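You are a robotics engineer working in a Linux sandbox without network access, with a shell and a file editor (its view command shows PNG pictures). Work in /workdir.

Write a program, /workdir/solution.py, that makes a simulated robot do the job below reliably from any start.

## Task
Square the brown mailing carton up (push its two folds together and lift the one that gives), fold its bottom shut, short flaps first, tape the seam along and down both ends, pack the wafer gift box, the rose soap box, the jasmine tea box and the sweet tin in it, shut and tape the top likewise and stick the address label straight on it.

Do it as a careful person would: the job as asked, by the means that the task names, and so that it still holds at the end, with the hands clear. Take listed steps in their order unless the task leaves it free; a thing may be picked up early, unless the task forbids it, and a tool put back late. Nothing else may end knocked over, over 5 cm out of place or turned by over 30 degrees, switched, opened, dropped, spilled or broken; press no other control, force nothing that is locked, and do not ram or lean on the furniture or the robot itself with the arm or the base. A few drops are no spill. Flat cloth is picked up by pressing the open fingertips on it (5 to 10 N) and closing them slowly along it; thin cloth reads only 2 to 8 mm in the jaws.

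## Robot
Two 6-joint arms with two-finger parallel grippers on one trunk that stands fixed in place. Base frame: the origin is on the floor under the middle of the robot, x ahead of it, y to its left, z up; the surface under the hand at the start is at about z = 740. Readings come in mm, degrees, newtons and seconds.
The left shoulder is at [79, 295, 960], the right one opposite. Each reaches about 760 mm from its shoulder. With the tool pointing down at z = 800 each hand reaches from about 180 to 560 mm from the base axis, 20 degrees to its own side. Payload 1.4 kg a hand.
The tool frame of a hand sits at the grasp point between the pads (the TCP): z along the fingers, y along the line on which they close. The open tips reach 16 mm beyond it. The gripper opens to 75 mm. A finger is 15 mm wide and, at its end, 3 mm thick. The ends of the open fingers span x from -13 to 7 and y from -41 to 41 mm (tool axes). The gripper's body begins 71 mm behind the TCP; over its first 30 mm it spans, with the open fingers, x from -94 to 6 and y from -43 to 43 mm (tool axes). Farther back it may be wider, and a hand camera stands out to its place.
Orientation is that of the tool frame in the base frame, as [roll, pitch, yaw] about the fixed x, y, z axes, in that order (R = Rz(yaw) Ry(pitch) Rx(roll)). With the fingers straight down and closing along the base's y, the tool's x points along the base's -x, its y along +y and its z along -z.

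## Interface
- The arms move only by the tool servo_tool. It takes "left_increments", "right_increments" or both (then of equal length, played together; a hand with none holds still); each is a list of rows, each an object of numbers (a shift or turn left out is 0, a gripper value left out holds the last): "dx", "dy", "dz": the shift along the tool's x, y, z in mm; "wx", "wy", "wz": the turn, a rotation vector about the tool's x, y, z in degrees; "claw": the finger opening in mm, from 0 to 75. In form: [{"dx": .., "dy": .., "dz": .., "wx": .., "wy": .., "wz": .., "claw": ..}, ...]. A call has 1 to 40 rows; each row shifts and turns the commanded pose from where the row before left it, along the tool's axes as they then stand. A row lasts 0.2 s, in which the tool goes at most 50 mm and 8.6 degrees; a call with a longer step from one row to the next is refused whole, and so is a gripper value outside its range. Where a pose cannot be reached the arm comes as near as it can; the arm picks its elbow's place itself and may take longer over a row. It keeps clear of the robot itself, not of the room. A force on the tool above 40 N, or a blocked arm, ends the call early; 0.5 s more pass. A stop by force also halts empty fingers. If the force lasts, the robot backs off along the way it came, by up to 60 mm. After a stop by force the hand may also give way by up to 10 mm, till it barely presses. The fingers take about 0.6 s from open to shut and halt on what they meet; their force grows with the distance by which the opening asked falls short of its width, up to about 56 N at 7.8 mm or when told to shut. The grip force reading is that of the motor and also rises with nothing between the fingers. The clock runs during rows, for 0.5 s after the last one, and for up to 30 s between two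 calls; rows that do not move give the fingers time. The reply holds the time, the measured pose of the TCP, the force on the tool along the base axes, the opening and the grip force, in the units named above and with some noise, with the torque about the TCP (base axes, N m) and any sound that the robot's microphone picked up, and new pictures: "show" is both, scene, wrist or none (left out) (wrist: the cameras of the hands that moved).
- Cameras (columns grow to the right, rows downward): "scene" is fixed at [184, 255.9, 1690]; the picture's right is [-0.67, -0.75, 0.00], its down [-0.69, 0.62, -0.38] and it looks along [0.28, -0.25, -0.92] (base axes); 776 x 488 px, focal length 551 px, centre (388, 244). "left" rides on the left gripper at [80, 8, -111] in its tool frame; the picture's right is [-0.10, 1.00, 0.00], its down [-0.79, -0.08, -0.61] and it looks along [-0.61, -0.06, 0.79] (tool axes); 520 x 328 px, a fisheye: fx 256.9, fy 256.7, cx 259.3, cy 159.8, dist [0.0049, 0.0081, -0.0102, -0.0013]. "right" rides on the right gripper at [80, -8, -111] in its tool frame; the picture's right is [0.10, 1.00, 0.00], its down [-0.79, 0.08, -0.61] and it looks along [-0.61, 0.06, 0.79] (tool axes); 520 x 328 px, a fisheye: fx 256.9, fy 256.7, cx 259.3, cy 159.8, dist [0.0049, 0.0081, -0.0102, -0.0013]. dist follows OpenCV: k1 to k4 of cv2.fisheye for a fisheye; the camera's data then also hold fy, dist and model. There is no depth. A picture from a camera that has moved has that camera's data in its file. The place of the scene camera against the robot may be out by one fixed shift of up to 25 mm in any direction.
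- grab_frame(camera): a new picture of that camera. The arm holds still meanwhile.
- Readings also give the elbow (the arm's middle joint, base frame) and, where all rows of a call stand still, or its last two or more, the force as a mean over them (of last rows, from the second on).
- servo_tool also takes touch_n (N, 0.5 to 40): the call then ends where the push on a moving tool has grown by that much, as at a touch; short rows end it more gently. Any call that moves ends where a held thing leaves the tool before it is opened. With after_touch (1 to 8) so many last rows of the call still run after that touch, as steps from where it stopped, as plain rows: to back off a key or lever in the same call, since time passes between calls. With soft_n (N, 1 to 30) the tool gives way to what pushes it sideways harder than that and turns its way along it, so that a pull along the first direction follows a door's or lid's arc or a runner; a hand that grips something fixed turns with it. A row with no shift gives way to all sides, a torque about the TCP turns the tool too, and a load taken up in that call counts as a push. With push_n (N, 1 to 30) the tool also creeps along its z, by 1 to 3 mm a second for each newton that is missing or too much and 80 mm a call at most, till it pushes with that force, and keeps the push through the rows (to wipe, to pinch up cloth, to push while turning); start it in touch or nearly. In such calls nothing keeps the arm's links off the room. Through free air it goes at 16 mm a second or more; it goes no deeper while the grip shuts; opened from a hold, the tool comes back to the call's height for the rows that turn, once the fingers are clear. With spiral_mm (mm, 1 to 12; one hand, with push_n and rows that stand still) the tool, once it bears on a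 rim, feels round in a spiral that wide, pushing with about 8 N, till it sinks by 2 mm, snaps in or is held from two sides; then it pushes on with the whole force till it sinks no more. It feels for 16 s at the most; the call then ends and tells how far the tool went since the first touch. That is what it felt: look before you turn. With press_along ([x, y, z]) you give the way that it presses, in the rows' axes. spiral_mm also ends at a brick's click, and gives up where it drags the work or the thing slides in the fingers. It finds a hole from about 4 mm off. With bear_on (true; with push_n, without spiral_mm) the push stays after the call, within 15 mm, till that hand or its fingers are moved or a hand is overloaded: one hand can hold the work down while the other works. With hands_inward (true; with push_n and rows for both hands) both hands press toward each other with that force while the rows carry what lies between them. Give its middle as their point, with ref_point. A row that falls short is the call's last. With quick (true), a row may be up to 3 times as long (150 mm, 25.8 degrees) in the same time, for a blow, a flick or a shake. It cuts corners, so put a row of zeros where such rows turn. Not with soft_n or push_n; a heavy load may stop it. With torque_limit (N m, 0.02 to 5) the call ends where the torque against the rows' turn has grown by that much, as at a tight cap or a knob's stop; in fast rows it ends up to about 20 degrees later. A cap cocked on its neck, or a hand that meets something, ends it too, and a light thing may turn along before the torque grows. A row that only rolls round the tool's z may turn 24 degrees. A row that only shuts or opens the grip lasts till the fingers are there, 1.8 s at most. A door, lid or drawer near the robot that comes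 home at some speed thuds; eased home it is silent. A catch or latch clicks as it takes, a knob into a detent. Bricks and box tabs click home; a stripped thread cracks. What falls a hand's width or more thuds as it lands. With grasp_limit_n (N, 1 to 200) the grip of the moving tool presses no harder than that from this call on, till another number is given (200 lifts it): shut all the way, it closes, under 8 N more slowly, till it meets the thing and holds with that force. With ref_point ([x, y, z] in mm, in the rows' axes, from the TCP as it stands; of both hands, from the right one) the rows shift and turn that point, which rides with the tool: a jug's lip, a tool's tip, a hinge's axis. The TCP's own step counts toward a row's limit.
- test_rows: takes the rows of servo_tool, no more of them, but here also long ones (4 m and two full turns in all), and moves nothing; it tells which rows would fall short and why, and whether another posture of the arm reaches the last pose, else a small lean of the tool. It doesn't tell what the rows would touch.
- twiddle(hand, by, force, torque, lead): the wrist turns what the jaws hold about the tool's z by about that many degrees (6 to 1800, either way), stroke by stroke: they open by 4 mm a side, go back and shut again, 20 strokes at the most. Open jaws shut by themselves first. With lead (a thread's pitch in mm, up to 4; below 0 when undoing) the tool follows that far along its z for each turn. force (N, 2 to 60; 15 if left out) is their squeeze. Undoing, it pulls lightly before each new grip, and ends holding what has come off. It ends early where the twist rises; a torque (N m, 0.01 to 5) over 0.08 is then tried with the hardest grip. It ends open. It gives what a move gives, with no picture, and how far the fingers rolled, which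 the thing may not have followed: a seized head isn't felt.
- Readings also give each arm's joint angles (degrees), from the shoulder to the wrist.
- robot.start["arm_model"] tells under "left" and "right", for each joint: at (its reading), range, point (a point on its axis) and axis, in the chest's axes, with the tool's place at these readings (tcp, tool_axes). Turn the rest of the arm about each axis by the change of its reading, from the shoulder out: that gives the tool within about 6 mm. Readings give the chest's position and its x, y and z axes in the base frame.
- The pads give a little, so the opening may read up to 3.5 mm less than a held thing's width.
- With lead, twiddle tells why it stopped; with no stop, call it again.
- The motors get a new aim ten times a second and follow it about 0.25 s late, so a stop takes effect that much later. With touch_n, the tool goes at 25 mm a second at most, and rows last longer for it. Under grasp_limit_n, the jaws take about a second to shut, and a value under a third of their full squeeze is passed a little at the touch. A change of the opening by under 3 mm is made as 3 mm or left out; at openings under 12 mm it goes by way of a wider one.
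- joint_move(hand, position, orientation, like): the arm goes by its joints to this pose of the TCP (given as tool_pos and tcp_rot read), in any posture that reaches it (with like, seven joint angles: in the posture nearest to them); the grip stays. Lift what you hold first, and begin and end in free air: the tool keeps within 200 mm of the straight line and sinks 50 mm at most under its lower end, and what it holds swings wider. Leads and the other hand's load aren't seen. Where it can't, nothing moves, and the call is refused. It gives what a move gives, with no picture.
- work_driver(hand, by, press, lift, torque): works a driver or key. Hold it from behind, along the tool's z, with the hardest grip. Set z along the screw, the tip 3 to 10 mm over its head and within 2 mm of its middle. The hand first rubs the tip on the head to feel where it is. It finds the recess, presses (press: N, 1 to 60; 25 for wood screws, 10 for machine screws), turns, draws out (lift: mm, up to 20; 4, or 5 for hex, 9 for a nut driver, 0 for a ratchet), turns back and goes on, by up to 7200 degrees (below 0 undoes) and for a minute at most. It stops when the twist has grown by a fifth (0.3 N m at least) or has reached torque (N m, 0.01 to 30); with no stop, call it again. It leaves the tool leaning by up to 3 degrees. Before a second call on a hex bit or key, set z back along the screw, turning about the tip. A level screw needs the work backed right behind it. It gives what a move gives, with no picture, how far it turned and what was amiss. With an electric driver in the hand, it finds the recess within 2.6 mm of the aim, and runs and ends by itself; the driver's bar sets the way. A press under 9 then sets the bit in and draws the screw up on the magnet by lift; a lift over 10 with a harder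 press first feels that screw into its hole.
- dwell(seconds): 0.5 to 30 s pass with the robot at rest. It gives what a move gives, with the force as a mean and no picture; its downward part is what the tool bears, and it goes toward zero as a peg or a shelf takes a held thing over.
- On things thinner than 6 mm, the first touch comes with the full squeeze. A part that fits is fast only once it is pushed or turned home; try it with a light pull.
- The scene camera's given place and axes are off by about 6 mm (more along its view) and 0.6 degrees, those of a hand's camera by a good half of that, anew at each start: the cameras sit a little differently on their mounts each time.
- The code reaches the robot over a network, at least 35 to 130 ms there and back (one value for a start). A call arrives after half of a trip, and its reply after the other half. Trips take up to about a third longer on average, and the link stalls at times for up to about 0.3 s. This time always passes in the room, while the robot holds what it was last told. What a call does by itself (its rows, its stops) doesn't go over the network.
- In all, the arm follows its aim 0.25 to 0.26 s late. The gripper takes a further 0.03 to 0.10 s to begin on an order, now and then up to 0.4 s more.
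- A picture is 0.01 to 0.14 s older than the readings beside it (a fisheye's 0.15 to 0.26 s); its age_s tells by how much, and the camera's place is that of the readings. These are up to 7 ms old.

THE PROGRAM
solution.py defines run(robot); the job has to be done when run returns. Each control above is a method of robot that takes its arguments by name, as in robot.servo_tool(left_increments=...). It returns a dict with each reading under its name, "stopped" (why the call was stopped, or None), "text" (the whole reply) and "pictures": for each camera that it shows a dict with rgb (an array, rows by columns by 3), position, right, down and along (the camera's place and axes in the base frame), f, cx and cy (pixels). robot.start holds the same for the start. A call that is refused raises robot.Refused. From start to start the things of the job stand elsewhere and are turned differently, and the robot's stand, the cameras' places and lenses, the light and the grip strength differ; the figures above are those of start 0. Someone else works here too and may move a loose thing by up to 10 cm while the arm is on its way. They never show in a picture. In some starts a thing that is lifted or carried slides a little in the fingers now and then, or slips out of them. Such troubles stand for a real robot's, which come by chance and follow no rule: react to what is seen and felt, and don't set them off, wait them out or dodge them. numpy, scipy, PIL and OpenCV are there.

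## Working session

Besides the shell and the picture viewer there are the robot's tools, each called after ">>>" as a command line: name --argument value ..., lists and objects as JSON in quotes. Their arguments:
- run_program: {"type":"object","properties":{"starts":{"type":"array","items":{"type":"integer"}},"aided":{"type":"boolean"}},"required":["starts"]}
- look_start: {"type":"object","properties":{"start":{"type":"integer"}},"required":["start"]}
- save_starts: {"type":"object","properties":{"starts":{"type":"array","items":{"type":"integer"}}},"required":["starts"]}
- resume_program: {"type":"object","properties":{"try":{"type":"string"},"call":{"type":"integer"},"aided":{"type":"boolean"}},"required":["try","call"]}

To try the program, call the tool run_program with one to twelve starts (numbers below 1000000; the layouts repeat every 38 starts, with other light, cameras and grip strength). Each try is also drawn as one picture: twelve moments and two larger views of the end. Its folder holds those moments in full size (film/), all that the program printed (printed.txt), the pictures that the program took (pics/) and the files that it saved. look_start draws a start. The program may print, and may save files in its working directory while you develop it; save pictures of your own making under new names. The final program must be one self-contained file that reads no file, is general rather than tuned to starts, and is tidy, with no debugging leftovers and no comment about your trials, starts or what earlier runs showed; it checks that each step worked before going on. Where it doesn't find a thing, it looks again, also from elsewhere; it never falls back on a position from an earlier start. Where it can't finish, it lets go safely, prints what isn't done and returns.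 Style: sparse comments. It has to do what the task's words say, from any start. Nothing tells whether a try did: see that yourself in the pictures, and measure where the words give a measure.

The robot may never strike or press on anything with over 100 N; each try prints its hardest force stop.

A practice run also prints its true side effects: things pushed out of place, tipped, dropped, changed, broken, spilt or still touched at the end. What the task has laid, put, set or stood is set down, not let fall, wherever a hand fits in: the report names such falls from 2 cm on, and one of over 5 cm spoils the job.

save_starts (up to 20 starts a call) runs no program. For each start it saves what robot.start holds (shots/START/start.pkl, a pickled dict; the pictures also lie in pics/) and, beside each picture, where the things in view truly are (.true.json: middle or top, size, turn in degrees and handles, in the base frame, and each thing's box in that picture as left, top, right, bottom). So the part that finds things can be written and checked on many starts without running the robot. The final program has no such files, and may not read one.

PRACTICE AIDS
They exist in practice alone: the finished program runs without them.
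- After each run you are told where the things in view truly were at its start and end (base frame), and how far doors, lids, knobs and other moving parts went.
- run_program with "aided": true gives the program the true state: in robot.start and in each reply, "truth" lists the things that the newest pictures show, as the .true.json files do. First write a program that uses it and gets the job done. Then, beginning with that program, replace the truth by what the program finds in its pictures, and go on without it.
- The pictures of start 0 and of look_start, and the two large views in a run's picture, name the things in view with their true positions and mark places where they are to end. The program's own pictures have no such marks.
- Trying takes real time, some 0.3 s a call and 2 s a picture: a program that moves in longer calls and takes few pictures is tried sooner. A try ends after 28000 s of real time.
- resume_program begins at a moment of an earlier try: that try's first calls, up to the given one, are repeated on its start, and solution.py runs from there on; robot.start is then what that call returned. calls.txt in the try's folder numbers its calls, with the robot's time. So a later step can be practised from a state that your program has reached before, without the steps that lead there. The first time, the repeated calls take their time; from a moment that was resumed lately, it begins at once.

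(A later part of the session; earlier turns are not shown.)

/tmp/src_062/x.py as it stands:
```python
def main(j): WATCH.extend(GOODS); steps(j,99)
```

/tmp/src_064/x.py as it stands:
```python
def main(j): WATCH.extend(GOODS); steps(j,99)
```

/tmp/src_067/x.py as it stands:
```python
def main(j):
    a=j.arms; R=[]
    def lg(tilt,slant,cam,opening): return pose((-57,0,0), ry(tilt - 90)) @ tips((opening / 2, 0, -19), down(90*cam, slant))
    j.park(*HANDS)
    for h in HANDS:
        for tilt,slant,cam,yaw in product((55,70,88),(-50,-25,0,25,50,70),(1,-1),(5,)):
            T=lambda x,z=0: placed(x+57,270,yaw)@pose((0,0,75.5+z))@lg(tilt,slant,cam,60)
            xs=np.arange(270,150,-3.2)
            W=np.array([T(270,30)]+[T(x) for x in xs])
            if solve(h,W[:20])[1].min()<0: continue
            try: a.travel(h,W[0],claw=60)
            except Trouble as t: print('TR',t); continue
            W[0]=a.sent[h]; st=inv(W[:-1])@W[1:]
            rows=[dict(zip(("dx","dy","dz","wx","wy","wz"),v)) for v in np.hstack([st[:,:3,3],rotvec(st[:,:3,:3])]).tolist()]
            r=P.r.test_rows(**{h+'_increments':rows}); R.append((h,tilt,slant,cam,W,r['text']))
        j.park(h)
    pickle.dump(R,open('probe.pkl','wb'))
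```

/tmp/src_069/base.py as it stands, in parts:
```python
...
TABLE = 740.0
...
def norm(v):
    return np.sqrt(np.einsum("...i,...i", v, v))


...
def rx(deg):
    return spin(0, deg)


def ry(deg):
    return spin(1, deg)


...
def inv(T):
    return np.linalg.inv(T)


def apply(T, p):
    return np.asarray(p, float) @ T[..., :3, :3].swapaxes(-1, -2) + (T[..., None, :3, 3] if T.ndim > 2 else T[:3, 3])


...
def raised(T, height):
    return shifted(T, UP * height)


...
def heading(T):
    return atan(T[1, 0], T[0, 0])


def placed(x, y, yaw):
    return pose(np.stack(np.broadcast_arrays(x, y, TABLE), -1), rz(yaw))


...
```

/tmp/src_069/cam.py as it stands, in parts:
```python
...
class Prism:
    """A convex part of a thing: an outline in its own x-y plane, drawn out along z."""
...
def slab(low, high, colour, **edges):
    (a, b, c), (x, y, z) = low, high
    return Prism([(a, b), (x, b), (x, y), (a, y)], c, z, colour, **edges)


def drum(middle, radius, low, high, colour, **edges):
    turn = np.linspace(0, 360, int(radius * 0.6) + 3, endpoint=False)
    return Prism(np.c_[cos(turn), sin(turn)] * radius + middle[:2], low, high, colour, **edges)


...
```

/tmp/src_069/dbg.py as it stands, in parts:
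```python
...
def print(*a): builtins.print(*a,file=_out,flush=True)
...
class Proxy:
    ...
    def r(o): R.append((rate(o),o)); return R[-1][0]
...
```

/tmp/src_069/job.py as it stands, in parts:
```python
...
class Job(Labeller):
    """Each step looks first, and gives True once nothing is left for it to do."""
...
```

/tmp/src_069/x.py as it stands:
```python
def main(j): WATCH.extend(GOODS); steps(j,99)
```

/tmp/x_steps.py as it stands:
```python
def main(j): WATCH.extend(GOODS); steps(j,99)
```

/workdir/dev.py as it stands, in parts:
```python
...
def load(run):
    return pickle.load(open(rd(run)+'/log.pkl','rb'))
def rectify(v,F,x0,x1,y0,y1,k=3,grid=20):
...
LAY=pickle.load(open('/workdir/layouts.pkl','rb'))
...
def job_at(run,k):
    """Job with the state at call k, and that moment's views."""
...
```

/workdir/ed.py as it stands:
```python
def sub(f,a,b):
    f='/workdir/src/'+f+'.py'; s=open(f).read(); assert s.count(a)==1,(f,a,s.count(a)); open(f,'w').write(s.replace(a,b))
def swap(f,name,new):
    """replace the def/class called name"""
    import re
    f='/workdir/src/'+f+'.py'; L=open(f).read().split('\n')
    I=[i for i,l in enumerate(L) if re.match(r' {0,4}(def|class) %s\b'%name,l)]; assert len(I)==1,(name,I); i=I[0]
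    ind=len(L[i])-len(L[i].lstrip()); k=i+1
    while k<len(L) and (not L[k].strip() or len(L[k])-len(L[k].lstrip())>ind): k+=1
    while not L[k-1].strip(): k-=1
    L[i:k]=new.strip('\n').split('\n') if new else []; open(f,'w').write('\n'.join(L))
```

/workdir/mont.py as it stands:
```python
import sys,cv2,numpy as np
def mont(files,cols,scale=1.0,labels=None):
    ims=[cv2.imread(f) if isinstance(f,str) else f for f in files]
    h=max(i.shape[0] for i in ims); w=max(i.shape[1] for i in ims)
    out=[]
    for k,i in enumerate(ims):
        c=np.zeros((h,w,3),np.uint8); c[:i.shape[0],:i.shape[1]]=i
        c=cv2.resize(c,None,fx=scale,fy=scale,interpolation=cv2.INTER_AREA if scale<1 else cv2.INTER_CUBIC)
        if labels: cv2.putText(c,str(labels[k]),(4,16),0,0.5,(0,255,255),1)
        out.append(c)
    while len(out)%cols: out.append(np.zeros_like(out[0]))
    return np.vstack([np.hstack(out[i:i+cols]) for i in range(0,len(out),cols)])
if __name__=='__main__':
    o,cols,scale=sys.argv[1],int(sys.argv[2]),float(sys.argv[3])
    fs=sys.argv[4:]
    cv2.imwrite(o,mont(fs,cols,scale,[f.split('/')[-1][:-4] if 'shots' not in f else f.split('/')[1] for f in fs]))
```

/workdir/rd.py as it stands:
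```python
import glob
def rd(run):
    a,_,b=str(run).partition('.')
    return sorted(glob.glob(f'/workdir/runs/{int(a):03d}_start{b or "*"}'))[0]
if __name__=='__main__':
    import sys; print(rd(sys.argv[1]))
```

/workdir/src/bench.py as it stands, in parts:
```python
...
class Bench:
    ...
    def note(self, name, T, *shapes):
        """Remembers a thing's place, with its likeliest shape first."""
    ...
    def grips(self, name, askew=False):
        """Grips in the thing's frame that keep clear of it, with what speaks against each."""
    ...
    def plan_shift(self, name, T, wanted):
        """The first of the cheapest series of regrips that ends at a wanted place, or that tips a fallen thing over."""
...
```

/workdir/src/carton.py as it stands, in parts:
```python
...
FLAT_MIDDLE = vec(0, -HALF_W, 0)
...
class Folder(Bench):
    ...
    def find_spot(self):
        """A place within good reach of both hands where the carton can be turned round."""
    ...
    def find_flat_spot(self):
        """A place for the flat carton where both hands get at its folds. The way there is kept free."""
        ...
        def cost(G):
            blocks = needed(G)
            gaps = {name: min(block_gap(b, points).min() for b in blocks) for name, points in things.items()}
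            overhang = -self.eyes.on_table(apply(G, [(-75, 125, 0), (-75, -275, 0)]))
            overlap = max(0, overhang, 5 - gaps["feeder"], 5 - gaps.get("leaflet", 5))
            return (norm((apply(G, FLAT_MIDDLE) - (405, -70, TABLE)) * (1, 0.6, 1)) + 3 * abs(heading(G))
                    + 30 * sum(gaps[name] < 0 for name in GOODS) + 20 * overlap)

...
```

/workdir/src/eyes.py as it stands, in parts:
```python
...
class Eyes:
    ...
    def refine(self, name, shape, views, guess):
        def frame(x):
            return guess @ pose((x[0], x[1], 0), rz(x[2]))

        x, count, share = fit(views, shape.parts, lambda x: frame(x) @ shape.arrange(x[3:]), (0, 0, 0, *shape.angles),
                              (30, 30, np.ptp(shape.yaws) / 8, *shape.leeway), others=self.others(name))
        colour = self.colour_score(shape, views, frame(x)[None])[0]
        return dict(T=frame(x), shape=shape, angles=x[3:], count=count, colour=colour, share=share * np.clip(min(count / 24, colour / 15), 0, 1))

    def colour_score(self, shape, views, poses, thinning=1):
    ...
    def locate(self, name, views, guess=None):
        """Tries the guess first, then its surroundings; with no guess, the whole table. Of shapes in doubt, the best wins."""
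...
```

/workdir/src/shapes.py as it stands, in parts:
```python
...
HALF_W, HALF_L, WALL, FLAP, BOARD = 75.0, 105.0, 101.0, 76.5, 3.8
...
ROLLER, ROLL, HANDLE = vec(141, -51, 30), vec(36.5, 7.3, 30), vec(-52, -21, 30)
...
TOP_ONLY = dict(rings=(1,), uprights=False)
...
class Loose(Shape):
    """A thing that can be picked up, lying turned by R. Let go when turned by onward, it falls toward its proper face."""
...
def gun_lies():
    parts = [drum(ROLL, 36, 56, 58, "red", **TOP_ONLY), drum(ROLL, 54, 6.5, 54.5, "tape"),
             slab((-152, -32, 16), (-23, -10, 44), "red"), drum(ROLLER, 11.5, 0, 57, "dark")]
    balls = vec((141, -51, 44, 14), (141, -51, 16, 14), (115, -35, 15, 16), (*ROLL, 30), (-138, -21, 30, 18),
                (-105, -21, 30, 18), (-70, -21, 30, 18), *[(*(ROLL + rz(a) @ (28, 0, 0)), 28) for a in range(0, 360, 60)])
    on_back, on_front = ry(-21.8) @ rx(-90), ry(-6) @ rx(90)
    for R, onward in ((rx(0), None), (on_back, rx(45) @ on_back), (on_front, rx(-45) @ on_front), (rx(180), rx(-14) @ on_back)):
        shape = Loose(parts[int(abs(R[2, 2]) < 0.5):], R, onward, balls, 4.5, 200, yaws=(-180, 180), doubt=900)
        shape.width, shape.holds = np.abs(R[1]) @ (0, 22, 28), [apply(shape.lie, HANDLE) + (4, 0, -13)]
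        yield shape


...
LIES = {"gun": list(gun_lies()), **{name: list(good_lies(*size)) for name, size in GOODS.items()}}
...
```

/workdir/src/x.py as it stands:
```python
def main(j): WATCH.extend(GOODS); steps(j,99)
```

```bash
cd /workdir && cat > /tmp/e.py <<'E'
from dev import *
def spots():
    R={}
    for s in range(38):
        class F: start=pickle.load(open('/workdir/shots/0/start.pkl','rb'))
        j=Job(F); lay=dict(LAY[s]); j.eyes.table=lay.pop('table')
        for n,T in lay.items(): j.note(n,T)
        j.find_spot(); j.find_flat_spot()
        R[s]=(*np.int_(apply(j.flat_spot,FLAT_MIDDLE)[:2]).tolist(),int(heading(j.flat_spot)))
    return R
R=spots(); print({s:r for s,r in R.items() if r[1]<-170})
E
python3 - < /tmp/e.py; python3 - <<'E'
from ed import *
sub('carton',"""            overlap = max(0, overhang, 5""","""            by_shoulder = 160 - norm(apply(G, FLAT_MIDDLE) - (300, -420, TABLE))
            overlap = max(0, overhang, by_shoulder, 5""")
E
python3 - < /tmp/e.py
```

```text
{9: (390, -190, 0), 12: (420, -230, 0), 20: (330, -310, 0), 21: (405, -190, 0), 23: (390, -190, 0), 25: (345, -210, 0), 26: (375, -190, 0)}
{9: (390, -190, 0), 12: (420, -230, 0), 20: (315, -250, 8), 21: (405, -190, 0), 23: (390, -190, 0), 25: (345, -210, 0), 26: (375, -190, 0)}
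```

```bash
cd /workdir && sh o.sh 071.33 220 | sed -n '/slipped out of the fingers \[tape/,$p' | head -40; grep -n "def evidence" -A32 src/cam.py; grep -n "COLOURS" -A22 src/cam.py | head -50
```

```text
=== TROUBLE in seal: the gun slipped out of the fingers [tape/put/travel] at call 240
#241 steps/let_go r t 484.2 [ 500 -435  932] e [ 3 -6  4] F [-0.7  1.3 -0.6] op 16.0
#242 steps/let_go l t 485.1 [293 425 972] e [-10   3  -6] F [ 0.3 -0.5 -0.1] op 74.8
#243 park/travel r t 488.7 [ 304 -424  978] e [ 4 -4 -2] F [ 1.2 -0.5  0.2] op 74.9
=== 4 seal ['bottom'] round at call 245
    T bbf=90 btf=0 bw=91 fbf=90 lbf=90 ltf=0 lw=88 rw=88 wafer gi [750 189 757] 110.0 0; c inside [430 -52 911] 105.0 ; rose soa [ 678 -165  755] 23.0 0; jasmine  [728 -65 759] -146.0 0; sweet ti [ 722 -258  757] 44.0 0;
    T bbf=90 btf=0 bw=91 fbf=90 lbf=90 ltf=0 lw=88 rw=88 wafer gi [750 189 757] 110.0 0; c inside [430 -52 911] 105.0 ; rose soa [ 678 -165  755] 23.0 0; jasmine  [728 -65 759] -146.0 0; sweet ti [ 722 -258  757] 44.0 0;
    T bbf=90 btf=0 bw=91 fbf=90 lbf=90 ltf=0 lw=88 rw=88 wafer gi [750 189 757] 110.0 0; c inside [430 -52 911] 105.0 ; rose soa [ 678 -165  755] 23.0 0; jasmine  [728 -65 759] -146.0 0; sweet ti [ 722 -258  757] 44.0 0;
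   carton [(788, 0.88, 147, 1), (786, 0.87, 147, 0), (720, 0.78, 137, 8)] [429 -46] 14 [-1 88 89 88 89]
   tape left [23 23 23 23  6 15 19 19 20 20 20 20 21 21 21 21]
   tape right [ 0  0  0  0  1 18 17 18 18 19 20 21 21 21 21 20]
   gun [(61, 0.43, 25, 1), (45, 0.33, 23, 1), (28, 0.2, 31, 1)] [348 -76] -75 []
   wafer gift box [(129, 1.0, 66, 0)] [753 191] -70 []
   rose soap box [(107, 0.84, 114, 0)] [ 678 -163] 21 []
   jasmine tea box [(76, 0.92, 65, 0)] [728 -64] 33 []
   sweet tin [(58, 0.75, 63, 0)] [ 721 -257] 2 []
   feeder [(184, 0.95, 27, 0)] [504 224] -9 []
   carton [(769, 0.86, 147, 0)] [429 -46] 14 [-1 89 89 88 89]
   gun [(61, 0.42, 25, 0), (60, 0.41, 25, 0), (45, 0.34, 25, 0)] [348 -75] -75 []
   gun [(61, 0.42, 25, 0), (60, 0.41, 25, 0), (45, 0.34, 25, 0)] [348 -75] -75 []
   gun [(61, 0.42, 25, 0), (45, 0.35, 23, 0), (32, 0.21, 31, 0)] [348 -76] -75 []
   shift gun left  cost inf [348 -76] -75 -> [ 275 -420] -90 z [ 0.2  0.  -1. ]
=== TROUBLE in seal: no room or reach to move the gun [bring/plan_shift] at call 248 (no readings)
#249 steps/let_go r t 501.0 [ 304 -424  978] e [ 4 -4  0] F [ 0.2 -0.7 -0.1] op 74.9
#250 steps/let_go l t 501.9 [291 424 973] e [-9  3 -6] F [0.2 0.5 1.5] op 74.8
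=== 4 seal ['bottom'] round at call 252
    T bbf=90 btf=0 bw=91 fbf=90 lbf=90 ltf=0 lw=88 rw=88 wafer gi [750 189 757] 110.0 0; c inside [430 -52 911] 105.0 ; rose soa [ 678 -165  755] 23.0 0; jasmine  [728 -65 759] -146.0 0; sweet ti [ 722 -258  757] 44.0 0;
    T bbf=90 btf=0 bw=91 fbf=90 lbf=90 ltf=0 lw=88 rw=88 wafer gi [750 189 757] 110.0 0; c inside [430 -52 911] 105.0 ; rose soa [ 678 -165  755] 23.0 0; jasmine  [728 -65 759] -146.0 0; sweet ti [ 722 -258  757] 44.0 0;
    T bbf=90 btf=0 bw=91 fbf=90 lbf=90 ltf=0 lw=88 rw=88 wafer gi [750 189 757] 110.0 0; c inside [430 -52 911] 105.0 ; rose soa [ 678 -165  755] 23.0 0; jasmine  [728 -65 759] -146.0 0; sweet ti [ 722 -258  757] 44.0 0;
   carton [(776, 0.88, 147, 0), (773, 0.88, 147, 1), (712, 0.77, 137, 8)] [429 -46] 14 [-1 88 89 88 89]
   tape left [23 23 23 23  6 14 19 20 20 20 20 21 21 21 21 21]
   tape right [ 0  0  0  0  2 17 17 18 19 19 20 21 21 22 21 20]
   gun [(62, 0.43, 34, 0), (61, 0.41, 34, 0), (44, 0.34, 36, 0)] [347 -72] -75 []
   wafer gift box [(129, 1.0, 67, 0)] [753 191] -70 []
   rose soap box [(107, 0.83, 116, 0)] [ 678 -163] 22 []
   jasmine tea box [(76, 0.96, 65, 0)] [728 -64] 33 []
   sweet tin [(61, 0.77, 75, 0)] [ 721 -257] 2 []
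   feeder [(182, 0.95, 28, 0)] [504 224] -9 []
   carton [(777, 0.89, 147, 0)] [429 -45] 14 [-1 88 89 88 89]
   gun [(61, 0.43, 34, 0), (61, 0.42, 34, 0), (43, 0.33, 34, 0)] [347 -71] -75 []
87:    def evidence(self, colour, points):
88-        """From 1 where the points show the colour to -0.5 where they do not; 0 where they are hidden."""
89-        px = self.project(points)
90-        return (1.5 * sample(self.likeness(colour), px) - 0.5) * sample(self.clear, px)
91-
92-
93-def sample(image, px):
94-    flat = np.float32(np.clip(px, -9, 3000)).reshape(-1, 2)
95-    padded = np.resize(flat, (len(flat) // 512 + 1, 512, 2))
96-    values = cv2.remap(image, padded, None, cv2.INTER_LINEAR).reshape((-1,) + image.shape[2:])
97-    return values[:len(flat)].reshape(px.shape[:-1] + image.shape[2:])
98-
99-
100-class Prism:
101-    """A convex part of a thing: an outline in its own x-y plane, drawn out along z."""
102-
103-    def __init__(self, outline, low, high, colour, rings=(0, 1), uprights=True, only=None):
104-        outline, n = np.array(outline, float), len(outline)
105-        ring = [np.c_[outline, np.full(n, z)] for z in (low, high)]
106-        sides = unit(np.cross(np.roll(ring[0], -1, 0) - ring[0], UP))
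107-        self.colour, self.corners = colour, np.vstack(ring)
108-        self.normals = np.vstack([sides, -UP, UP])
109-        self.offsets = np.r_[(sides * ring[0]).sum(1), -low, high]
110-        edges = [(ring[k][i], ring[k][(i + 1) % n], (i, n + k)) for k in rings for i in only or range(n)]
111-        edges += [(ring[0][i], ring[1][i], ((i - 1) % n, i)) for i in range(n * uprights)]
112-        points = [(a + (b - a) * (i + 0.5) / count, unit(b - a), faces) for a, b, faces in edges
113-                  for count in [int(norm(b - a) / 8 + 0.3)] for i in range(count)]
114-        self.points, self.tangents, self.faces = (np.array([p[k] for p in points]) for k in range(3))
115-
116-    def hit(self, origin, rays):
117-        """How far the rays, in the part's own axes, go before they enter it."""
118-        rate, room = rays @ self.normals.T, self.offsets - self.normals @ origin
119-        t = room / np.where(np.abs(rate) < 1e-9, 1e-9, rate)
6:COLOURS = {"card": (31, 11, 0.27, 0.85, 0.1, 2), "tape": (33, 15, 0.22, 2, 0.12, 2),
7-           "table": (112, 36, 0.1, 0.5, 0.12, 2), "red": (6, 12, 0.28, 2, 0.15, 2),
8-           "yellow": (55, 11, 0.45, 2, 0.15, 2), "pink": (-20, 30, 0.09, 0.5, 0.2, 2),
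9-           "teal": (170, 22, 0.14, 2, 0.1, 2), "white": (0, 999, -1, 0.14, 0.66, 2),
10-           "paper": (32, 24, 0.04, 0.2, 0.64, 2), "grey": (0, 999, -1, 0.17, -1, 0.5),
11-           "dark": (0, 999, -1, 2, -1, 0.33), "black": (0, 999, -1, 2, -1, 0.25),
12-           "shiny red": (9, 15, 0.27, 2, 0.15, 2)}
13-GLOSSY = ("yellow", "pink", "teal")
14-
15-
16-class View:
17-    """A picture with its camera; T takes camera axes (right, down, along) to the base frame."""
18-
19-    def __init__(self, pic, gain=1.0):
20-        self.rgb = np.float32(pic["rgb"] * (gain / 255))
21-        u, _, vt = np.linalg.svd(np.column_stack([pic["right"], pic["down"], pic["along"]]))
22-        self.T = self.given = pose(pic["position"], u @ vt)
23-        self.f = vec(pic["f"], pic.get("fy", pic["f"]))
24-        self.c = vec(pic["cx"], pic["cy"])
25-        self.k = np.array(pic["dist"], float) if pic.get("model") == "fisheye" else None
26-        self.h, self.w = self.rgb.shape[:2]
27-        self.hsv = cv2.cvtColor(cv2.GaussianBlur(self.rgb, (0, 0), 0.7), cv2.COLOR_RGB2HSV)
28-        self.clear = np.ones((self.h, self.w), np.float32)
--
59:            hue, spread, s_low, s_high, v_low, v_high = COLOURS[colour]
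60-            h, s, v = np.moveaxis(self.hsv, -1, 0)
61-            paled = np.maximum(v / 0.6 * (colour in GLOSSY), 1)
62-            inside = [(spread - np.abs(wrap(h - hue))) / 6, (s * paled - s_low) / 0.06, (s_high - s) / 0.06,
63-                      (v - v_low) / 0.06, (v_high - v) / 0.06]
64-            like = np.clip(np.min(inside, 0) + 0.5, 0, 1)
65-            if colour in GLOSSY:
66-                glare = (v > 0.62) & ((s < 0.17 * v * v) | (inside[0] > 0) & (s < s_low + 0.03))
67-                patches = ndimage.label(glare | (like > 0.5))[0].ravel()
68-                tinted = np.bincount(patches, like.ravel() > 0.7) > 0.12 * np.bincount(patches)
69-                like = np.maximum(like, glare * np.where(tinted[patches].reshape(v.shape), 1, 0.34 * (v > 0.8)))
70-            self.maps[colour] = np.float32(like)
71-        return self.maps[colour]
72-
73-    def hide(self, points):
74-        hull = cv2.convexHull(np.int32(np.clip(self.project(points), -3000, 3000)))
75-        cv2.fillConvexPoly(self.clear, hull, 0)
76-
77-    def hide_part(self, part):
78-        rays = self.rays(np.indices((self.w // 4, self.h // 4)).T * 4 + 1.5) @ self.T[:3, :3].T
79-        self.clear *= cv2.resize(np.float32(np.isinf(part.hit(self.T[:3, 3], rays))), (self.w, self.h))
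80-
81-    def hide_balls(self, middles, radii):
```

```bash
cd /workdir && cat > /tmp/e.py <<'E'
from dev import *
L=load('71.33')
for k in range(240,310):
    for t in L[k].get('truth') or []:
        if 'gun' in t['name'] and L[k].get('pictures'): print(k,list(L[k]['pictures']),{a:b for a,b in t.items() if a!='name'})
j,V=job_at('71.33',248)
ims=[rectify(V[c],raised(placed(650,-380,0),50),-160,160,-200,200,1.3,40) for c in V]
cv2.imwrite('v/a.png',np.hstack(ims)); print(list(V))
E
python3 - < /tmp/e.py | head; grep -i "gun" runs/071_start33/*.txt | grep -v "^runs/071_start33/out.txt" | head -5 | cut -c1-400
```

```text
264 ['scene', 'left', 'right'] {'centre': [699.0, -410.0, 768.0], 'size': [307.0, 125.0, 58.0], 'yaw': 93.0, 'tilt': 174, 'foot_top_z': [725.0, 810.0], 'handles': [[687.0, -504.0, 761.0]]}
265 ['scene'] {'centre': [701.0, -410.0, 767.0], 'size': [307.0, 125.0, 58.0], 'yaw': 93.0, 'tilt': 176, 'foot_top_z': [727.0, 808.0], 'handles': [[689.0, -504.0, 761.0]], 'call': 265}
266 ['left'] {'centre': [702.0, -410.0, 767.0], 'size': [307.0, 125.0, 58.0], 'yaw': 93.0, 'tilt': 176, 'foot_top_z': [728.0, 807.0], 'handles': [[689.0, -504.0, 761.0]], 'call': 266}
267 ['right'] {'centre': [699.0, -410.0, 768.0], 'size': [307.0, 125.0, 58.0], 'yaw': 93.0, 'tilt': 174, 'foot_top_z': [726.0, 810.0], 'handles': [[687.0, -504.0, 761.0]], 'call': 267}
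288 ['scene', 'left', 'right'] {'centre': [690.0, -414.0, 767.0], 'size': [307.0, 125.0, 58.0], 'yaw': 92.0, 'tilt': 176, 'foot_top_z': [727.0, 808.0], 'handles': [[675.0, -508.0, 761.0]]}
289 ['scene'] {'centre': [689.0, -414.0, 767.0], 'size': [307.0, 125.0, 58.0], 'yaw': 92.0, 'tilt': 175, 'foot_top_z': [726.0, 809.0], 'handles': [[675.0, -508.0, 761.0]], 'call': 289}
290 ['left'] {'centre': [691.0, -415.0, 767.0], 'size': [307.0, 125.0, 58.0], 'yaw': 92.0, 'tilt': 176, 'foot_top_z': [728.0, 807.0], 'handles': [[676.0, -508.0, 761.0]], 'call': 290}
291 ['right'] {'centre': [689.0, -414.0, 767.0], 'size': [307.0, 125.0, 58.0], 'yaw': 92.0, 'tilt': 175, 'foot_top_z': [726.0, 809.0], 'handles': [[674.0, -508.0, 761.0]], 'call': 291}
['scene', 'left', 'right']
```

View /workdir/v/a.png

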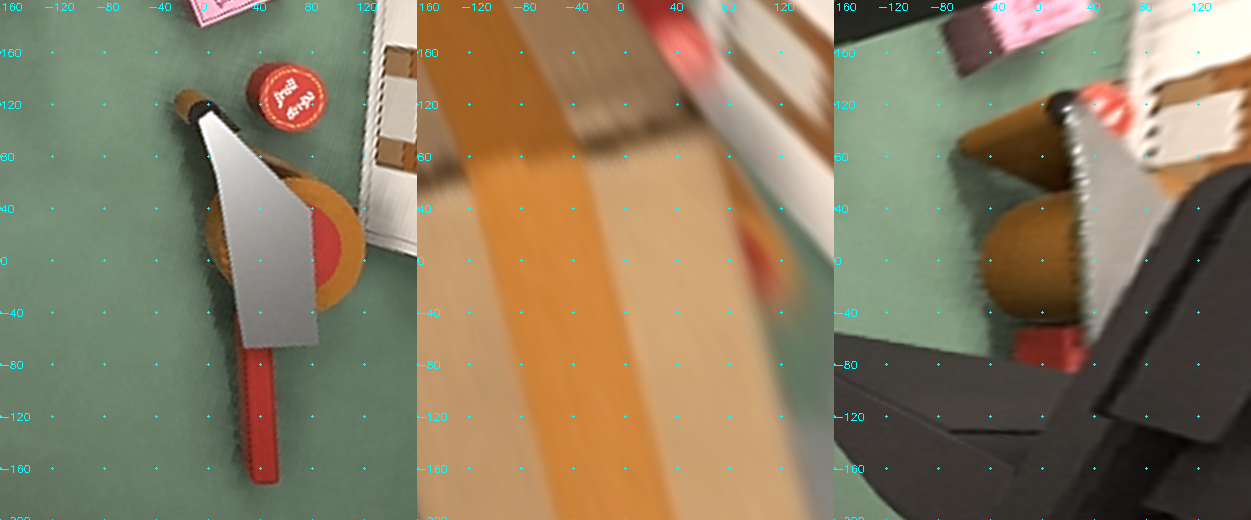

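```bash
cd /workdir && cat > /tmp/e.py <<'E'
from ed import *
sub('cam','''           "shiny red": (9, 15, 0.27, 2, 0.15, 2)}''','''           "shiny red": (9, 15, 0.27, 2, 0.15, 2), "steel": (0, 999, -1, 0.11, 0.25, 2)}''')
sub('shapes','''    on_back, on_front = ry(-21.8) @ rx(-90), ry(-6) @ rx(90)
    for R, onward in ((rx(0), None), (on_back, rx(45) @ on_back), (on_front, rx(-45) @ on_front), (rx(180), rx(-14) @ on_back)):
        shape = Loose(parts[int(abs(R[2, 2]) < 0.5):], R, onward, balls, 4.5, 200, yaws=(-180, 180), doubt=900)
''','''    on_back, on_front = ry(-21.8) @ rx(-90), ry(-6) @ rx(90)
    for top, R, onward in (([hub], rx(0), None), ([], on_back, rx(45) @ on_back), ([], on_front, rx(-45) @ on_front),
                           ([plate], rx(180), rx(-14) @ on_back)):
        shape = Loose(top + parts, R, onward, balls, 4.5, 200, yaws=(-180, 180), doubt=900)
''')
sub('shapes','''    parts = [drum(ROLL, 36, 56, 58, "red", **TOP_ONLY), drum(ROLL, 54, 6.5, 54.5, "tape"),
             slab((-152, -32, 16), (-23, -10, 44), "red"), drum(ROLLER, 11.5, 0, 57, "dark")]
''','''    hub = drum(ROLL, 36, 56, 58, "red", **TOP_ONLY)
    plate = Prism([(-36, -31), (97, -43), (138, -41), (66, 27), (-36, 26)], 0, 2, "steel", rings=(0,), uprights=False, only=(0, 2, 3, 4))
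    parts = [drum(ROLL, 54, 6.5, 54.5, "tape"), slab((-152, -32, 16), (-23, -10, 44), "red"), drum(ROLLER, 11.5, 0, 57, "dark")]
''')
sub('eyes','''        return dict(T=frame(x), shape=shape, angles=x[3:], count=count, colour=colour, share=share * np.clip(min(count / 24, colour / 15), 0, 1))
''','''        share *= np.clip(min(count / 24, colour / 15), 0, 1)
        if name in LIES and "carton" in self.places:
            corners = apply(inv(self.places["carton"]) @ frame(x), shape.corners)
            share *= (np.abs(corners[:, :2]) > (HALF_W - 8, HALF_L - 8)).any(1).all()
        return dict(T=frame(x), shape=shape, angles=x[3:], count=count, colour=colour, share=share)
''')
E
python3 - < /tmp/e.py; cat > /tmp/e.py <<'E'
from dev import *
import time
for k in (248,255,267,291):
    j,V=job_at('71.33',k)
    j.eyes.places.pop('gun',None); j.eyes.doubts['gun']=LIES['gun']
    t=time.time(); f=j.eyes.locate('gun',list(V.values())); print(time.time()-t)
j,V=job_at('71.33',248); j.eyes.places.pop('gun',None); j.eyes.doubts['gun']=LIES['gun']
f=j.eyes.locate('gun',list(V.values())); j.note('gun',f['T'])
print(len(j.grips('gun')[0]))
print(j.plan_shift('gun',f['T'],j.gun_cost))
E
python3 - < /tmp/e.py; cat src/tape.py
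```

```text
   gun [(49, 0.24, 18, 3), (43, 0.22, 21, 3), (39, 0.21, 15, 3)] [ 204 -173] 47 []
1.775543451309204
   gun [(159, 0.63, 25, 3), (66, 0.32, 27, 3), (54, 0.26, 24, 3)] [ 708 -407] 93 []
1.7210090160369873
   gun [(173, 0.57, 46, 3), (173, 0.57, 46, 3), (107, 0.37, 50, 3)] [ 701 -409] 92 []
1.7583231925964355
   gun [(163, 0.56, 50, 3), (109, 0.39, 46, 3), (86, 0.38, 29, 2)] [ 690 -414] 90 []
1.7439773082733154
   gun [(49, 0.24, 18, 3), (43, 0.22, 21, 3), (39, 0.21, 15, 3)] [ 204 -173] 47 []


# ---------------------------------------------------------------- taping

TAPING_GRIP = pose(HANDLE, down(180, -20))
PRESS, DRAG = 7.5, 1.0
TINT = 0.025


def gun_at(S, x, y, z, angle):
    """The gun upright over the seam with its roller's middle at x, y, z and its handle raised by angle."""
    return S @ pose((x, y, z), rx(angle) @ vec((0, 0, -1), (-1, 0, 0), (0, 1, 0))) @ pose(-ROLLER)


class Taper(Folder):
    """Works the tape gun with the right hand, while the left one holds the carton."""

    misses = 0

    def gun_cost(self, T):
        """How badly the gun lies here for the grip that taping needs."""
        return worry(self.grip_ease("gun", RIGHT, raised(T @ TAPING_GRIP, 8)), 10) / 4 + worry(self.out_of_way("gun", T), 0)

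    def return_gun(self):
        def cost(T):
            miss = inv(self.homes["gun"]) @ T
            return np.where((norm(miss[:, :3, 3]) < 20) & (miss[:, 0, 0] > cos(10)), 0, np.inf)

        if "gun" in self.homes:
            self.look_round()
            self.bring("gun", cost)
        return True

    def take_gun(self):
        for _ in range(4):
            if self.eyes.shapes["gun"].tipped is None and self.gun_cost(self.eyes.places["gun"]) < np.inf:
                if self.pick("gun", RIGHT, TAPING_GRIP):
                    return
        raise Trouble("the tape gun cannot be taken where it lies")

    def roller(self, y, z, angle=88, inward=0, downward=0):
        """Where the tape has not taken, the roller was beside the seam, so the aim goes to either side in turn."""
        S, grip = self.eyes.places["carton"], self.arms.load[RIGHT]["grip"]
        T = gun_at(S, (5, 16, -6)[self.misses % 3], y, z, angle) @ grip
        return pressing(RIGHT, T, inward * S[:3, 1] - downward * UP, apply(inv(grip), ROLLER))

    def roller_at(self):
        return apply(inv(self.eyes.places["carton"]) @ self.arms.at(RIGHT) @ inv(self.arms.load[RIGHT]["grip"]), ROLLER)

    def roll(self, path, speed=50, **options):
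        """Leads the gun along, and counts how often the tape is heard to run."""
        self.arms.go(RIGHT, path, speed=speed, **options)
        return (self.arms.reading.get("heard") or "").count("rip")

    def cut(self, y, top):
        self.roll([self.roller(y, top + 12, 95), self.roller(y - 60, top + 105, 105)], 150)
        if "snap" not in (self.arms.reading.get("heard") or ""):
            self.roll(self.roller(y - 120, top + 105, 105), 150)

    def tack(self, end):
        """A short strip holds the flaps shut, which frees the left hand."""
        arms, top = self.arms, RIM[end] + 14
        self.take_gun()
        for press in PRESS + vec(0.5, 1.5, 2.5):
            arms.travel(RIGHT, self.roller(-97, top + 45))
            runs = self.roll([self.roller(-97, top + 5), self.roller(-97, top, 88, 0, press)], rest=1)
            runs += self.roll([self.roller(y, top, 88, DRAG, press) for y in (-80, -55, -30)])
            self.cut(-30, top)
            if runs >= 2:
                return arms.go(LEFT, shifted(arms.at(LEFT), 60 * UP + 40 * self.eyes.places["carton"][:3, 1]), speed=100)
            self.misses += 1
        raise Trouble("the tape did not take")

    def tape(self, end):
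        """Runs a strip up the right end and along the seam, while the left hand braces the other end."""
        arms, S = self.arms, self.eyes.places["carton"]
        rim, top, wall = RIM[end], RIM[end] + 14, -OUT_L - 12

        def brace(lean, out=0, above=0):
            return S @ tips((0, OUT_L + out - 30 * cos(25), rim + BOARD + above - 30 * sin(25)), down(0, lean, -25))

        def both(*stages, **options):
            arms.move({RIGHT: [self.roller(y, z, 92, n) for y, z, n in stages],
                       LEFT: [pressing(LEFT, brace(lean), -9 * UP - 0.7 * n * S[:3, 1]) for y, z, n in stages]}, **options)

        if not arms.load[RIGHT]:
            self.take_gun()
        arms.travel(RIGHT, self.roller(wall - 35, rim - 20, 92))
        lean = choose((0, 12, 24), lambda l: arms.ease(LEFT, [brace(l), brace(l, 14, 50)], ("carton",), 60), "brace the carton")
        arms.travel(LEFT, brace(lean, 14, 50), claw=60)
        arms.move({LEFT: [brace(lean, 14, 5), pressing(LEFT, brace(lean, 8), -5 * UP)],
                   RIGHT: self.roller(wall - 20, rim - 68, 92)}, speed=70)
        both((wall - 4, rim - 68, 0), (wall, rim - 68, 5.5), speed=60, rest=1)
        both(*[(wall, z, 5.5) for z in (rim - 48, rim - 28, rim - 6)], speed=40)
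        edge = self.roller_at()[1] + 4
        both((edge - 8, rim + 2, 3), (edge - 4, top + 12, DRAG), (edge + 6, top + 12, DRAG), speed=60, rest=1)
        self.roll([self.roller(edge + 6, top, 88, DRAG, n) for n in (0, PRESS)], 80)
        pic('scene')
        if self.roller_at()[2] < top - 12:
            raise Trouble("the roller did not get over the edge")
        along = self.roll([self.roller(y, top, 88, DRAG, PRESS) for y in (-70, -35, -10)])
        arms.go(LEFT, [brace(lean, 8), brace(lean, 20, 50)], speed=100)
        self.park(LEFT)
        along += self.roll([self.roller(y, top, 88, DRAG, PRESS) for y in (25, 60, edge + 200)])
        self.cut(edge + 200, top)
        print('runs', along)
        self.misses = 0 if along > 2 else self.misses + 1
        self.put(RIGHT, arms.load[RIGHT]["taken"])

    def taped(self, end):
        """Whether tape shows all down the right end, along the seam and down the left end. It is redder than the card."""
        def redness(view, track, xs):
            px = view.project(apply(self.eyes.places["carton"], vec(*track)[:, None] + np.outer(xs, (1, 0, 0))))
            seen = sample(view.clear, px)
            rgb = (sample(view.rgb, px) * seen[..., None]).sum(1) + 1e-6
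            return np.where(seen.mean(1) > 0.2, np.log(rgb[:, 0] / rgb[:, 1]), np.nan)

        walls, seam = dict.fromkeys(HANDS, np.nan), np.nan
        for h in HANDS:
            track = [(0, SIDE[h] * OUT_L, RIM[end] - d) for d in (44, 33, 22, 11)] + [(0, y, RIM[end] + BOARD) for y in range(-99, 100, 18)]
            for place in (PARKED, *BESIDE):
                self.park(h, place=place)
                view = self.eyes.view(h)
                excess = redness(view, track, range(-14, 15, 2)) - redness(view, track, np.r_[-56:-33:3, 35:57:3])
                print('   tape', h, np.int_(np.nan_to_num(100 * excess, nan=-99)))
                walls[h], seam = np.fmax(walls[h], excess[:4]), np.fmax(seam, excess[4:])
                if np.all(walls[h] > TINT) or np.all(walls[h][1:] < TINT):
                    break
        return np.all(walls[RIGHT] > TINT), np.all(seam > 2 * TINT), np.all(walls[LEFT] > TINT)

    def seal(self, end):
        """Does what comes next toward shutting and taping the upper end."""
        flaps = self.flaps(end)
        if min(flaps[1::2]) < 50 and max(flaps[::2]) < 25:
            return self.fold_short(end)
        shut = min(flaps[::2]) > 75
        right, seam, left = self.taped(end) if shut else (False,) * 3
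        if right and seam and left:
            return True
        self.look_round()
        self.turn(WORK_YAW + 180 * (right and not left))
        if self.bring("gun", self.gun_cost):
            self.turn(WORK_YAW)
        if not shut:
            self.fold_long(end)
            self.tack(end)
        self.tape(end)Traceback (most recent call last):
  File "<stdin>", line 8, in <module>
TypeError: 'NoneType' object is not subscriptable
```

```bash
cd /workdir && cat > /tmp/e.py <<'E'
from ed import *
sub('shapes','''    parts = [drum(ROLL, 54, 6.5, 54.5, "tape"), slab((-152, -32, 16), (-23, -10, 44), "red"), drum(ROLLER, 11.5, 0, 57, "dark")]
''','''    roll, roller = drum(ROLL, 54, 6.5, 54.5, "tape"), drum(ROLLER, 11.5, 0, 57, "dark")
    handle = slab((-152, -32, 16), (-23, -10, 44), "red")
''')
sub('shapes','''    for top, R, onward in (([hub], rx(0), None), ([], on_back, rx(45) @ on_back), ([], on_front, rx(-45) @ on_front),
                           ([plate], rx(180), rx(-14) @ on_back)):
        shape = Loose(top + parts, R, onward, balls, 4.5, 200, yaws=(-180, 180), doubt=900)
''','''    for parts, R, onward in (([hub, roll, handle], rx(0), None), ([roll, handle], on_back, rx(45) @ on_back),
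                             ([roll, handle], on_front, rx(-45) @ on_front), ([handle, plate, roll], rx(180), rx(-14) @ on_back)):
        shape = Loose(parts + [roller], R, onward, balls, 4.5, 200, yaws=(-180, 180), doubt=900)
''')
E
python3 - < /tmp/e.py; cat > /tmp/e.py <<'E'
from dev import *
import time
for k in (248,255,262,267,291,301):
  for cams in (None,['scene']):
    j,V=job_at('71.33',k)
    j.eyes.places.pop('gun',None); j.eyes.doubts['gun']=LIES['gun']
    f=j.eyes.locate('gun',[V[c] for c in cams or V])
j,V=job_at('71.33',248); j.eyes.places.pop('gun',None); j.eyes.doubts['gun']=LIES['gun']
f=j.eyes.locate('gun',list(V.values())); j.note('gun',f['T'])
print(len(j.grips('gun')[0]))
print(j.plan_shift('gun',f['T'],j.gun_cost))
E
python3 - < /tmp/e.py
```

```text
   gun [(118, 0.49, 19, 3), (51, 0.24, 22, 3), (34, 0.1, 8, 0)] [ 710 -407] 93 []
   gun [(82, 0.56, 30, 3), (53, 0.37, 24, 3), (32, 0.24, 16, 3)] [ 710 -407] 93 []
   gun [(160, 0.63, 38, 3), (66, 0.32, 30, 3), (48, 0.23, 21, 3)] [ 708 -407] 93 []
   gun [(101, 0.67, 34, 3), (42, 0.3, 28, 3), (13, 0.18, 16, 3)] [ 709 -408] 93 []
   gun [(121, 0.51, 24, 3), (52, 0.26, 17, 3), (41, 0.17, 16, 3)] [ 703 -409] 92 []
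   gun [(83, 0.57, 30, 3), (44, 0.31, 26, 3), (20, 0.14, 21, 1)] [ 703 -410] 92 []
   gun [(175, 0.58, 56, 3), (171, 0.56, 56, 3), (109, 0.38, 51, 3)] [ 701 -409] 92 []
   gun [(102, 0.66, 34, 3), (47, 0.34, 28, 3), (14, 0.17, 16, 3)] [ 702 -410] 92 []
   gun [(165, 0.56, 59, 3), (164, 0.55, 59, 3), (106, 0.38, 53, 3)] [ 690 -414] 90 []
   gun [(102, 0.68, 34, 3), (101, 0.66, 34, 3), (38, 0.28, 18, 3)] [ 691 -415] 90 []
   gun [(149, 0.53, 41, 3), (64, 0.25, 28, 3), (59, 0.25, 18, 3)] [ 684 -414] 90 []
   gun [(97, 0.65, 33, 3), (47, 0.33, 29, 3), (22, 0.31, 11, 3)] [ 686 -416] 90 []
   gun [(118, 0.49, 19, 3), (51, 0.24, 22, 3), (34, 0.1, 8, 0)] [ 710 -407] 93 []
8
   shift gun right drag cost 9.4 [ 710 -407] 93 -> [ 590 -385] 93 z [-0.3 -0.5 -0.8]
('right', array([[  1. ,  -0.1,  -0.3, -41.6],
       [ -0.2,  -0.9,  -0.5,  27.8],
       [ -0.2,   0.5,  -0.8,  27.1],
       [  0. ,   0. ,   0. ,   1. ]]), array([[  -0.1,   -1. ,    0. ,  590. ],
       [   1. ,   -0.1,    0. , -385. ],
       [   0. ,    0. ,    1. ,  740. ],
       [   0. ,    0. ,    0. ,    1. ]]), True)
```

```bash
cd /workdir && cp /tmp/x_steps.py src/x.py && python3 xb.py && FAST=1 sh dall.sh 2>&1 | cut -c1-200 && python3 xb.py 71.33 243
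```

```text
0 spot [410. -50.] steps 16 |
1 spot [410. -50.] steps 16 |
2 spot [410. -50.] steps 16 |
3 spot [ 380. -120.] steps 16 |   slide the carton -1.3 (40 (90 70 |  ease left -1: spare 14 at 0 [-46 63 48 50 110 0]; feeder -3 at [ 8 26 |
4 spot [410. -50.] steps 16 |
5 spot [410. -50.] steps 16 |
6 spot [410. -50.] steps 16 |
7 spot [410. -70.] steps 16 |  shift rose soap box left drag cost 8.2 [740 75] 64 -> [695 105] 18 z  |
8 spot [410. -50.] steps 16 |   get at the folds -1.1 {'left': ( |  ease right -0: spare 31 at 2 [-2 27 98 56 52 -2]; gun -1 at [ 0 17];  |
9 spot [410. -60.] steps 16 |
10 spot [410. -50.] steps 16 |
11 spot [410. -50.] steps 16 |
12 spot [450. -90.] steps 16 |  shift jasmine tea box left drag cost 10.5 [675 2] -38 -> [695 105] -5 |
13 spot [410. -50.] steps 16 |
14 spot [410. -50.] steps 16 |
15 spot [440. -40.] steps 16 |  shift rose soap box left drag cost 6.1 [696 52] 82 -> [695 70] 142 z  |
16 spot [410. -50.] steps 16 |
17 spot [440. -30.] steps 16 |
18 spot [450. -50.] steps 16 |
19 spot [410. -50.] steps 16 |
20 spot [ 340. -170.] steps 1 |   slide the carton -4.2 (40 (0 95) |  ease left -4: spare -4 at 0 [-51 76 23 55 101 -23]; robot -4 at [ 8 2 | === TROUBLE in make_room: no room or reach to slide the ca
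21 spot [410. -70.] steps 16 |
22 spot [410. -50.] steps 16 |
23 spot [420. -60.] steps 16 |
24 spot [410. -50.] steps 16 |   get at the folds 0.6 {'left': (0 |
25 spot [410. -90.] steps 16 |
26 spot [410. -50.] steps 16 |
27 spot [410. -50.] steps 16 |
28 spot [410. -50.] steps 16 |   get at the folds 0.4 {'left': (0 |
29 spot [410. -50.] steps 16 |
30 spot [410. -50.] steps 16 |
31 spot [410. -50.] steps 16 |
32 spot [410. -50.] steps 16 |
33 spot [440. -50.] steps 16 |
34 spot [410. -50.] steps 16 |
35 spot [410. -50.] steps 16 |
36 spot [410. -50.] steps 16 |
37 spot [410. -60.] steps 16 |   take the label 1.9 (80 -30 -1 50 |
resume /workdir/runs/071_start33 t 488.7
```

>>> resume_program --try "071_start33" --call 243 --aided true

```text
start 33: the program ran to its end; ended at 1354 s after 754 calls; force stops 0; side effects: none; picture: runs/072_start33/film.png
truly, at the start (base frame, mm): brown mailing carton middle [503.0, -38.0, 742.0], turned -100.0 degrees; wafer gift box middle [750.0, 189.0, 757.0], turned 110.0 degrees; brown mailing carton inside top [459.0, -30.0, 818.0], turned -100.0 degrees; rose soap box middle [678.0, -165.0, 755.0], turned 23.0 degrees; jasmine tea box middle [728.0, -65.0, 759.0], turned -146.0 degrees; sweet tin middle [681.0, -258.0, 757.0], turned 57.0 degrees; address label middle [476.0, 225.0, 815.0], turned -100.0 degrees; red tape gun middle [449.0, -446.0, 769.0], turned 0.0 degrees; label feeder middle [502.0, 221.0, 777.0], turned -100.0 degrees; brown mailing carton right bottom flap middle [389.0, -201.0, 744.0], turned to -0.0 degrees (shut 90.0, open 0.0); brown mailing carton right wall middle [473.0, -216.0, 744.0], turned to 2.0 degrees (shut 90.0, open 0.0); brown mailing carton back bottom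 flap middle [391.0, -171.0, 751.0], turned to 0.0 degrees (shut 90.0, open 0.0); brown mailing carton back wall middle [478.0, -186.0, 751.0], turned to 178.0 degrees (shut 90.0, open 0.0)
truly, at the end (base frame, mm): brown mailing carton middle [504.0, -33.0, 866.0], turned 105.0 degrees; wafer gift box middle [750.0, 189.0, 757.0], turned 110.0 degrees; brown mailing carton inside top [430.0, -52.0, 911.0], turned 105.0 degrees; rose soap box middle [678.0, -165.0, 755.0], turned 23.0 degrees; jasmine tea box middle [728.0, -65.0, 759.0], turned -146.0 degrees; sweet tin middle [772.0, -229.0, 757.0], turned 109.0 degrees; address label middle [476.0, 225.0, 815.0], turned -100.0 degrees; red tape gun middle [514.0, -344.0, 767.0], turned 52.0 degrees; brown mailing carton left wall middle [457.0, -154.0, 866.0], turned to 88.2 degrees (shut 90.0, open 0.0); brown mailing carton left top flap middle [457.0, -154.0, 782.0], turned to 0.0 degrees (shut 90.0, open 0.0); brown mailing carton left bottom flap middle [448.0, -116.0, 913.0], turned to 90.0 degrees (shut 90.0, open 0.0); brown mailing carton back wall middle [355.0, -68.0, 866.0], turned to 91.8 degrees (shut 90.0, open 0.0); brown mailing carton back top flap middle [355.0, -68.0, 778.0], turned to 0.3 degrees (shut 90.0, open 0.0); brown mailing carton back bottom flap middle [392.0, -58.0, 917.0], turned to 90.3 degrees (shut 90.0, open 0.0); label feeder middle [502.0, 221.0, 777.0], turned -100.0 degrees; brown mailing carton front bottom flap middle [467.0, -43.0, 917.0], turned to 90.3 degrees (shut 90.0, open 0.0)
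truly, parts that move: brown mailing carton right bottom flap turns from 90 (shut) to 0 (open) degrees: -0 at the start, -0 to 146.1 on the way, 90.2 at the end; brown mailing carton right wall turns from 90 (shut) to 0 (open) degrees: 2 at the start, 2 to 135 on the way, 88.2 at the end; brown mailing carton back bottom flap turns from 90 (shut) to 0 (open) degrees: 0 at the start, -19.3 to 90.3 on the way, 90.3 at the end; brown mailing carton back wall turns from 90 (shut) to 0 (open) degrees: 178 at the start, 45 to 178 on the way, 91.8 at the end; brown mailing carton front bottom flap turns from 90 (shut) to 0 (open) degrees: 0 at the start, 0 to 90.4 on the way, 90.3 at the end; brown mailing carton left bottom flap turns from 90 (shut) to 0 (open) degrees: 0 at the start, 0 to 143.3 on the way, 90 at the end; brown mailing carton left wall turns from 90 (shut) to 0 (open) degrees: 2 at the start, 2 to 135 on the way, 88.2 at the end; brown mailing carton back top flap turns from 90 (shut) to 0 (open) degrees: 0 at the start, 0 to 4.8 on the way, 0.3 at the end
```

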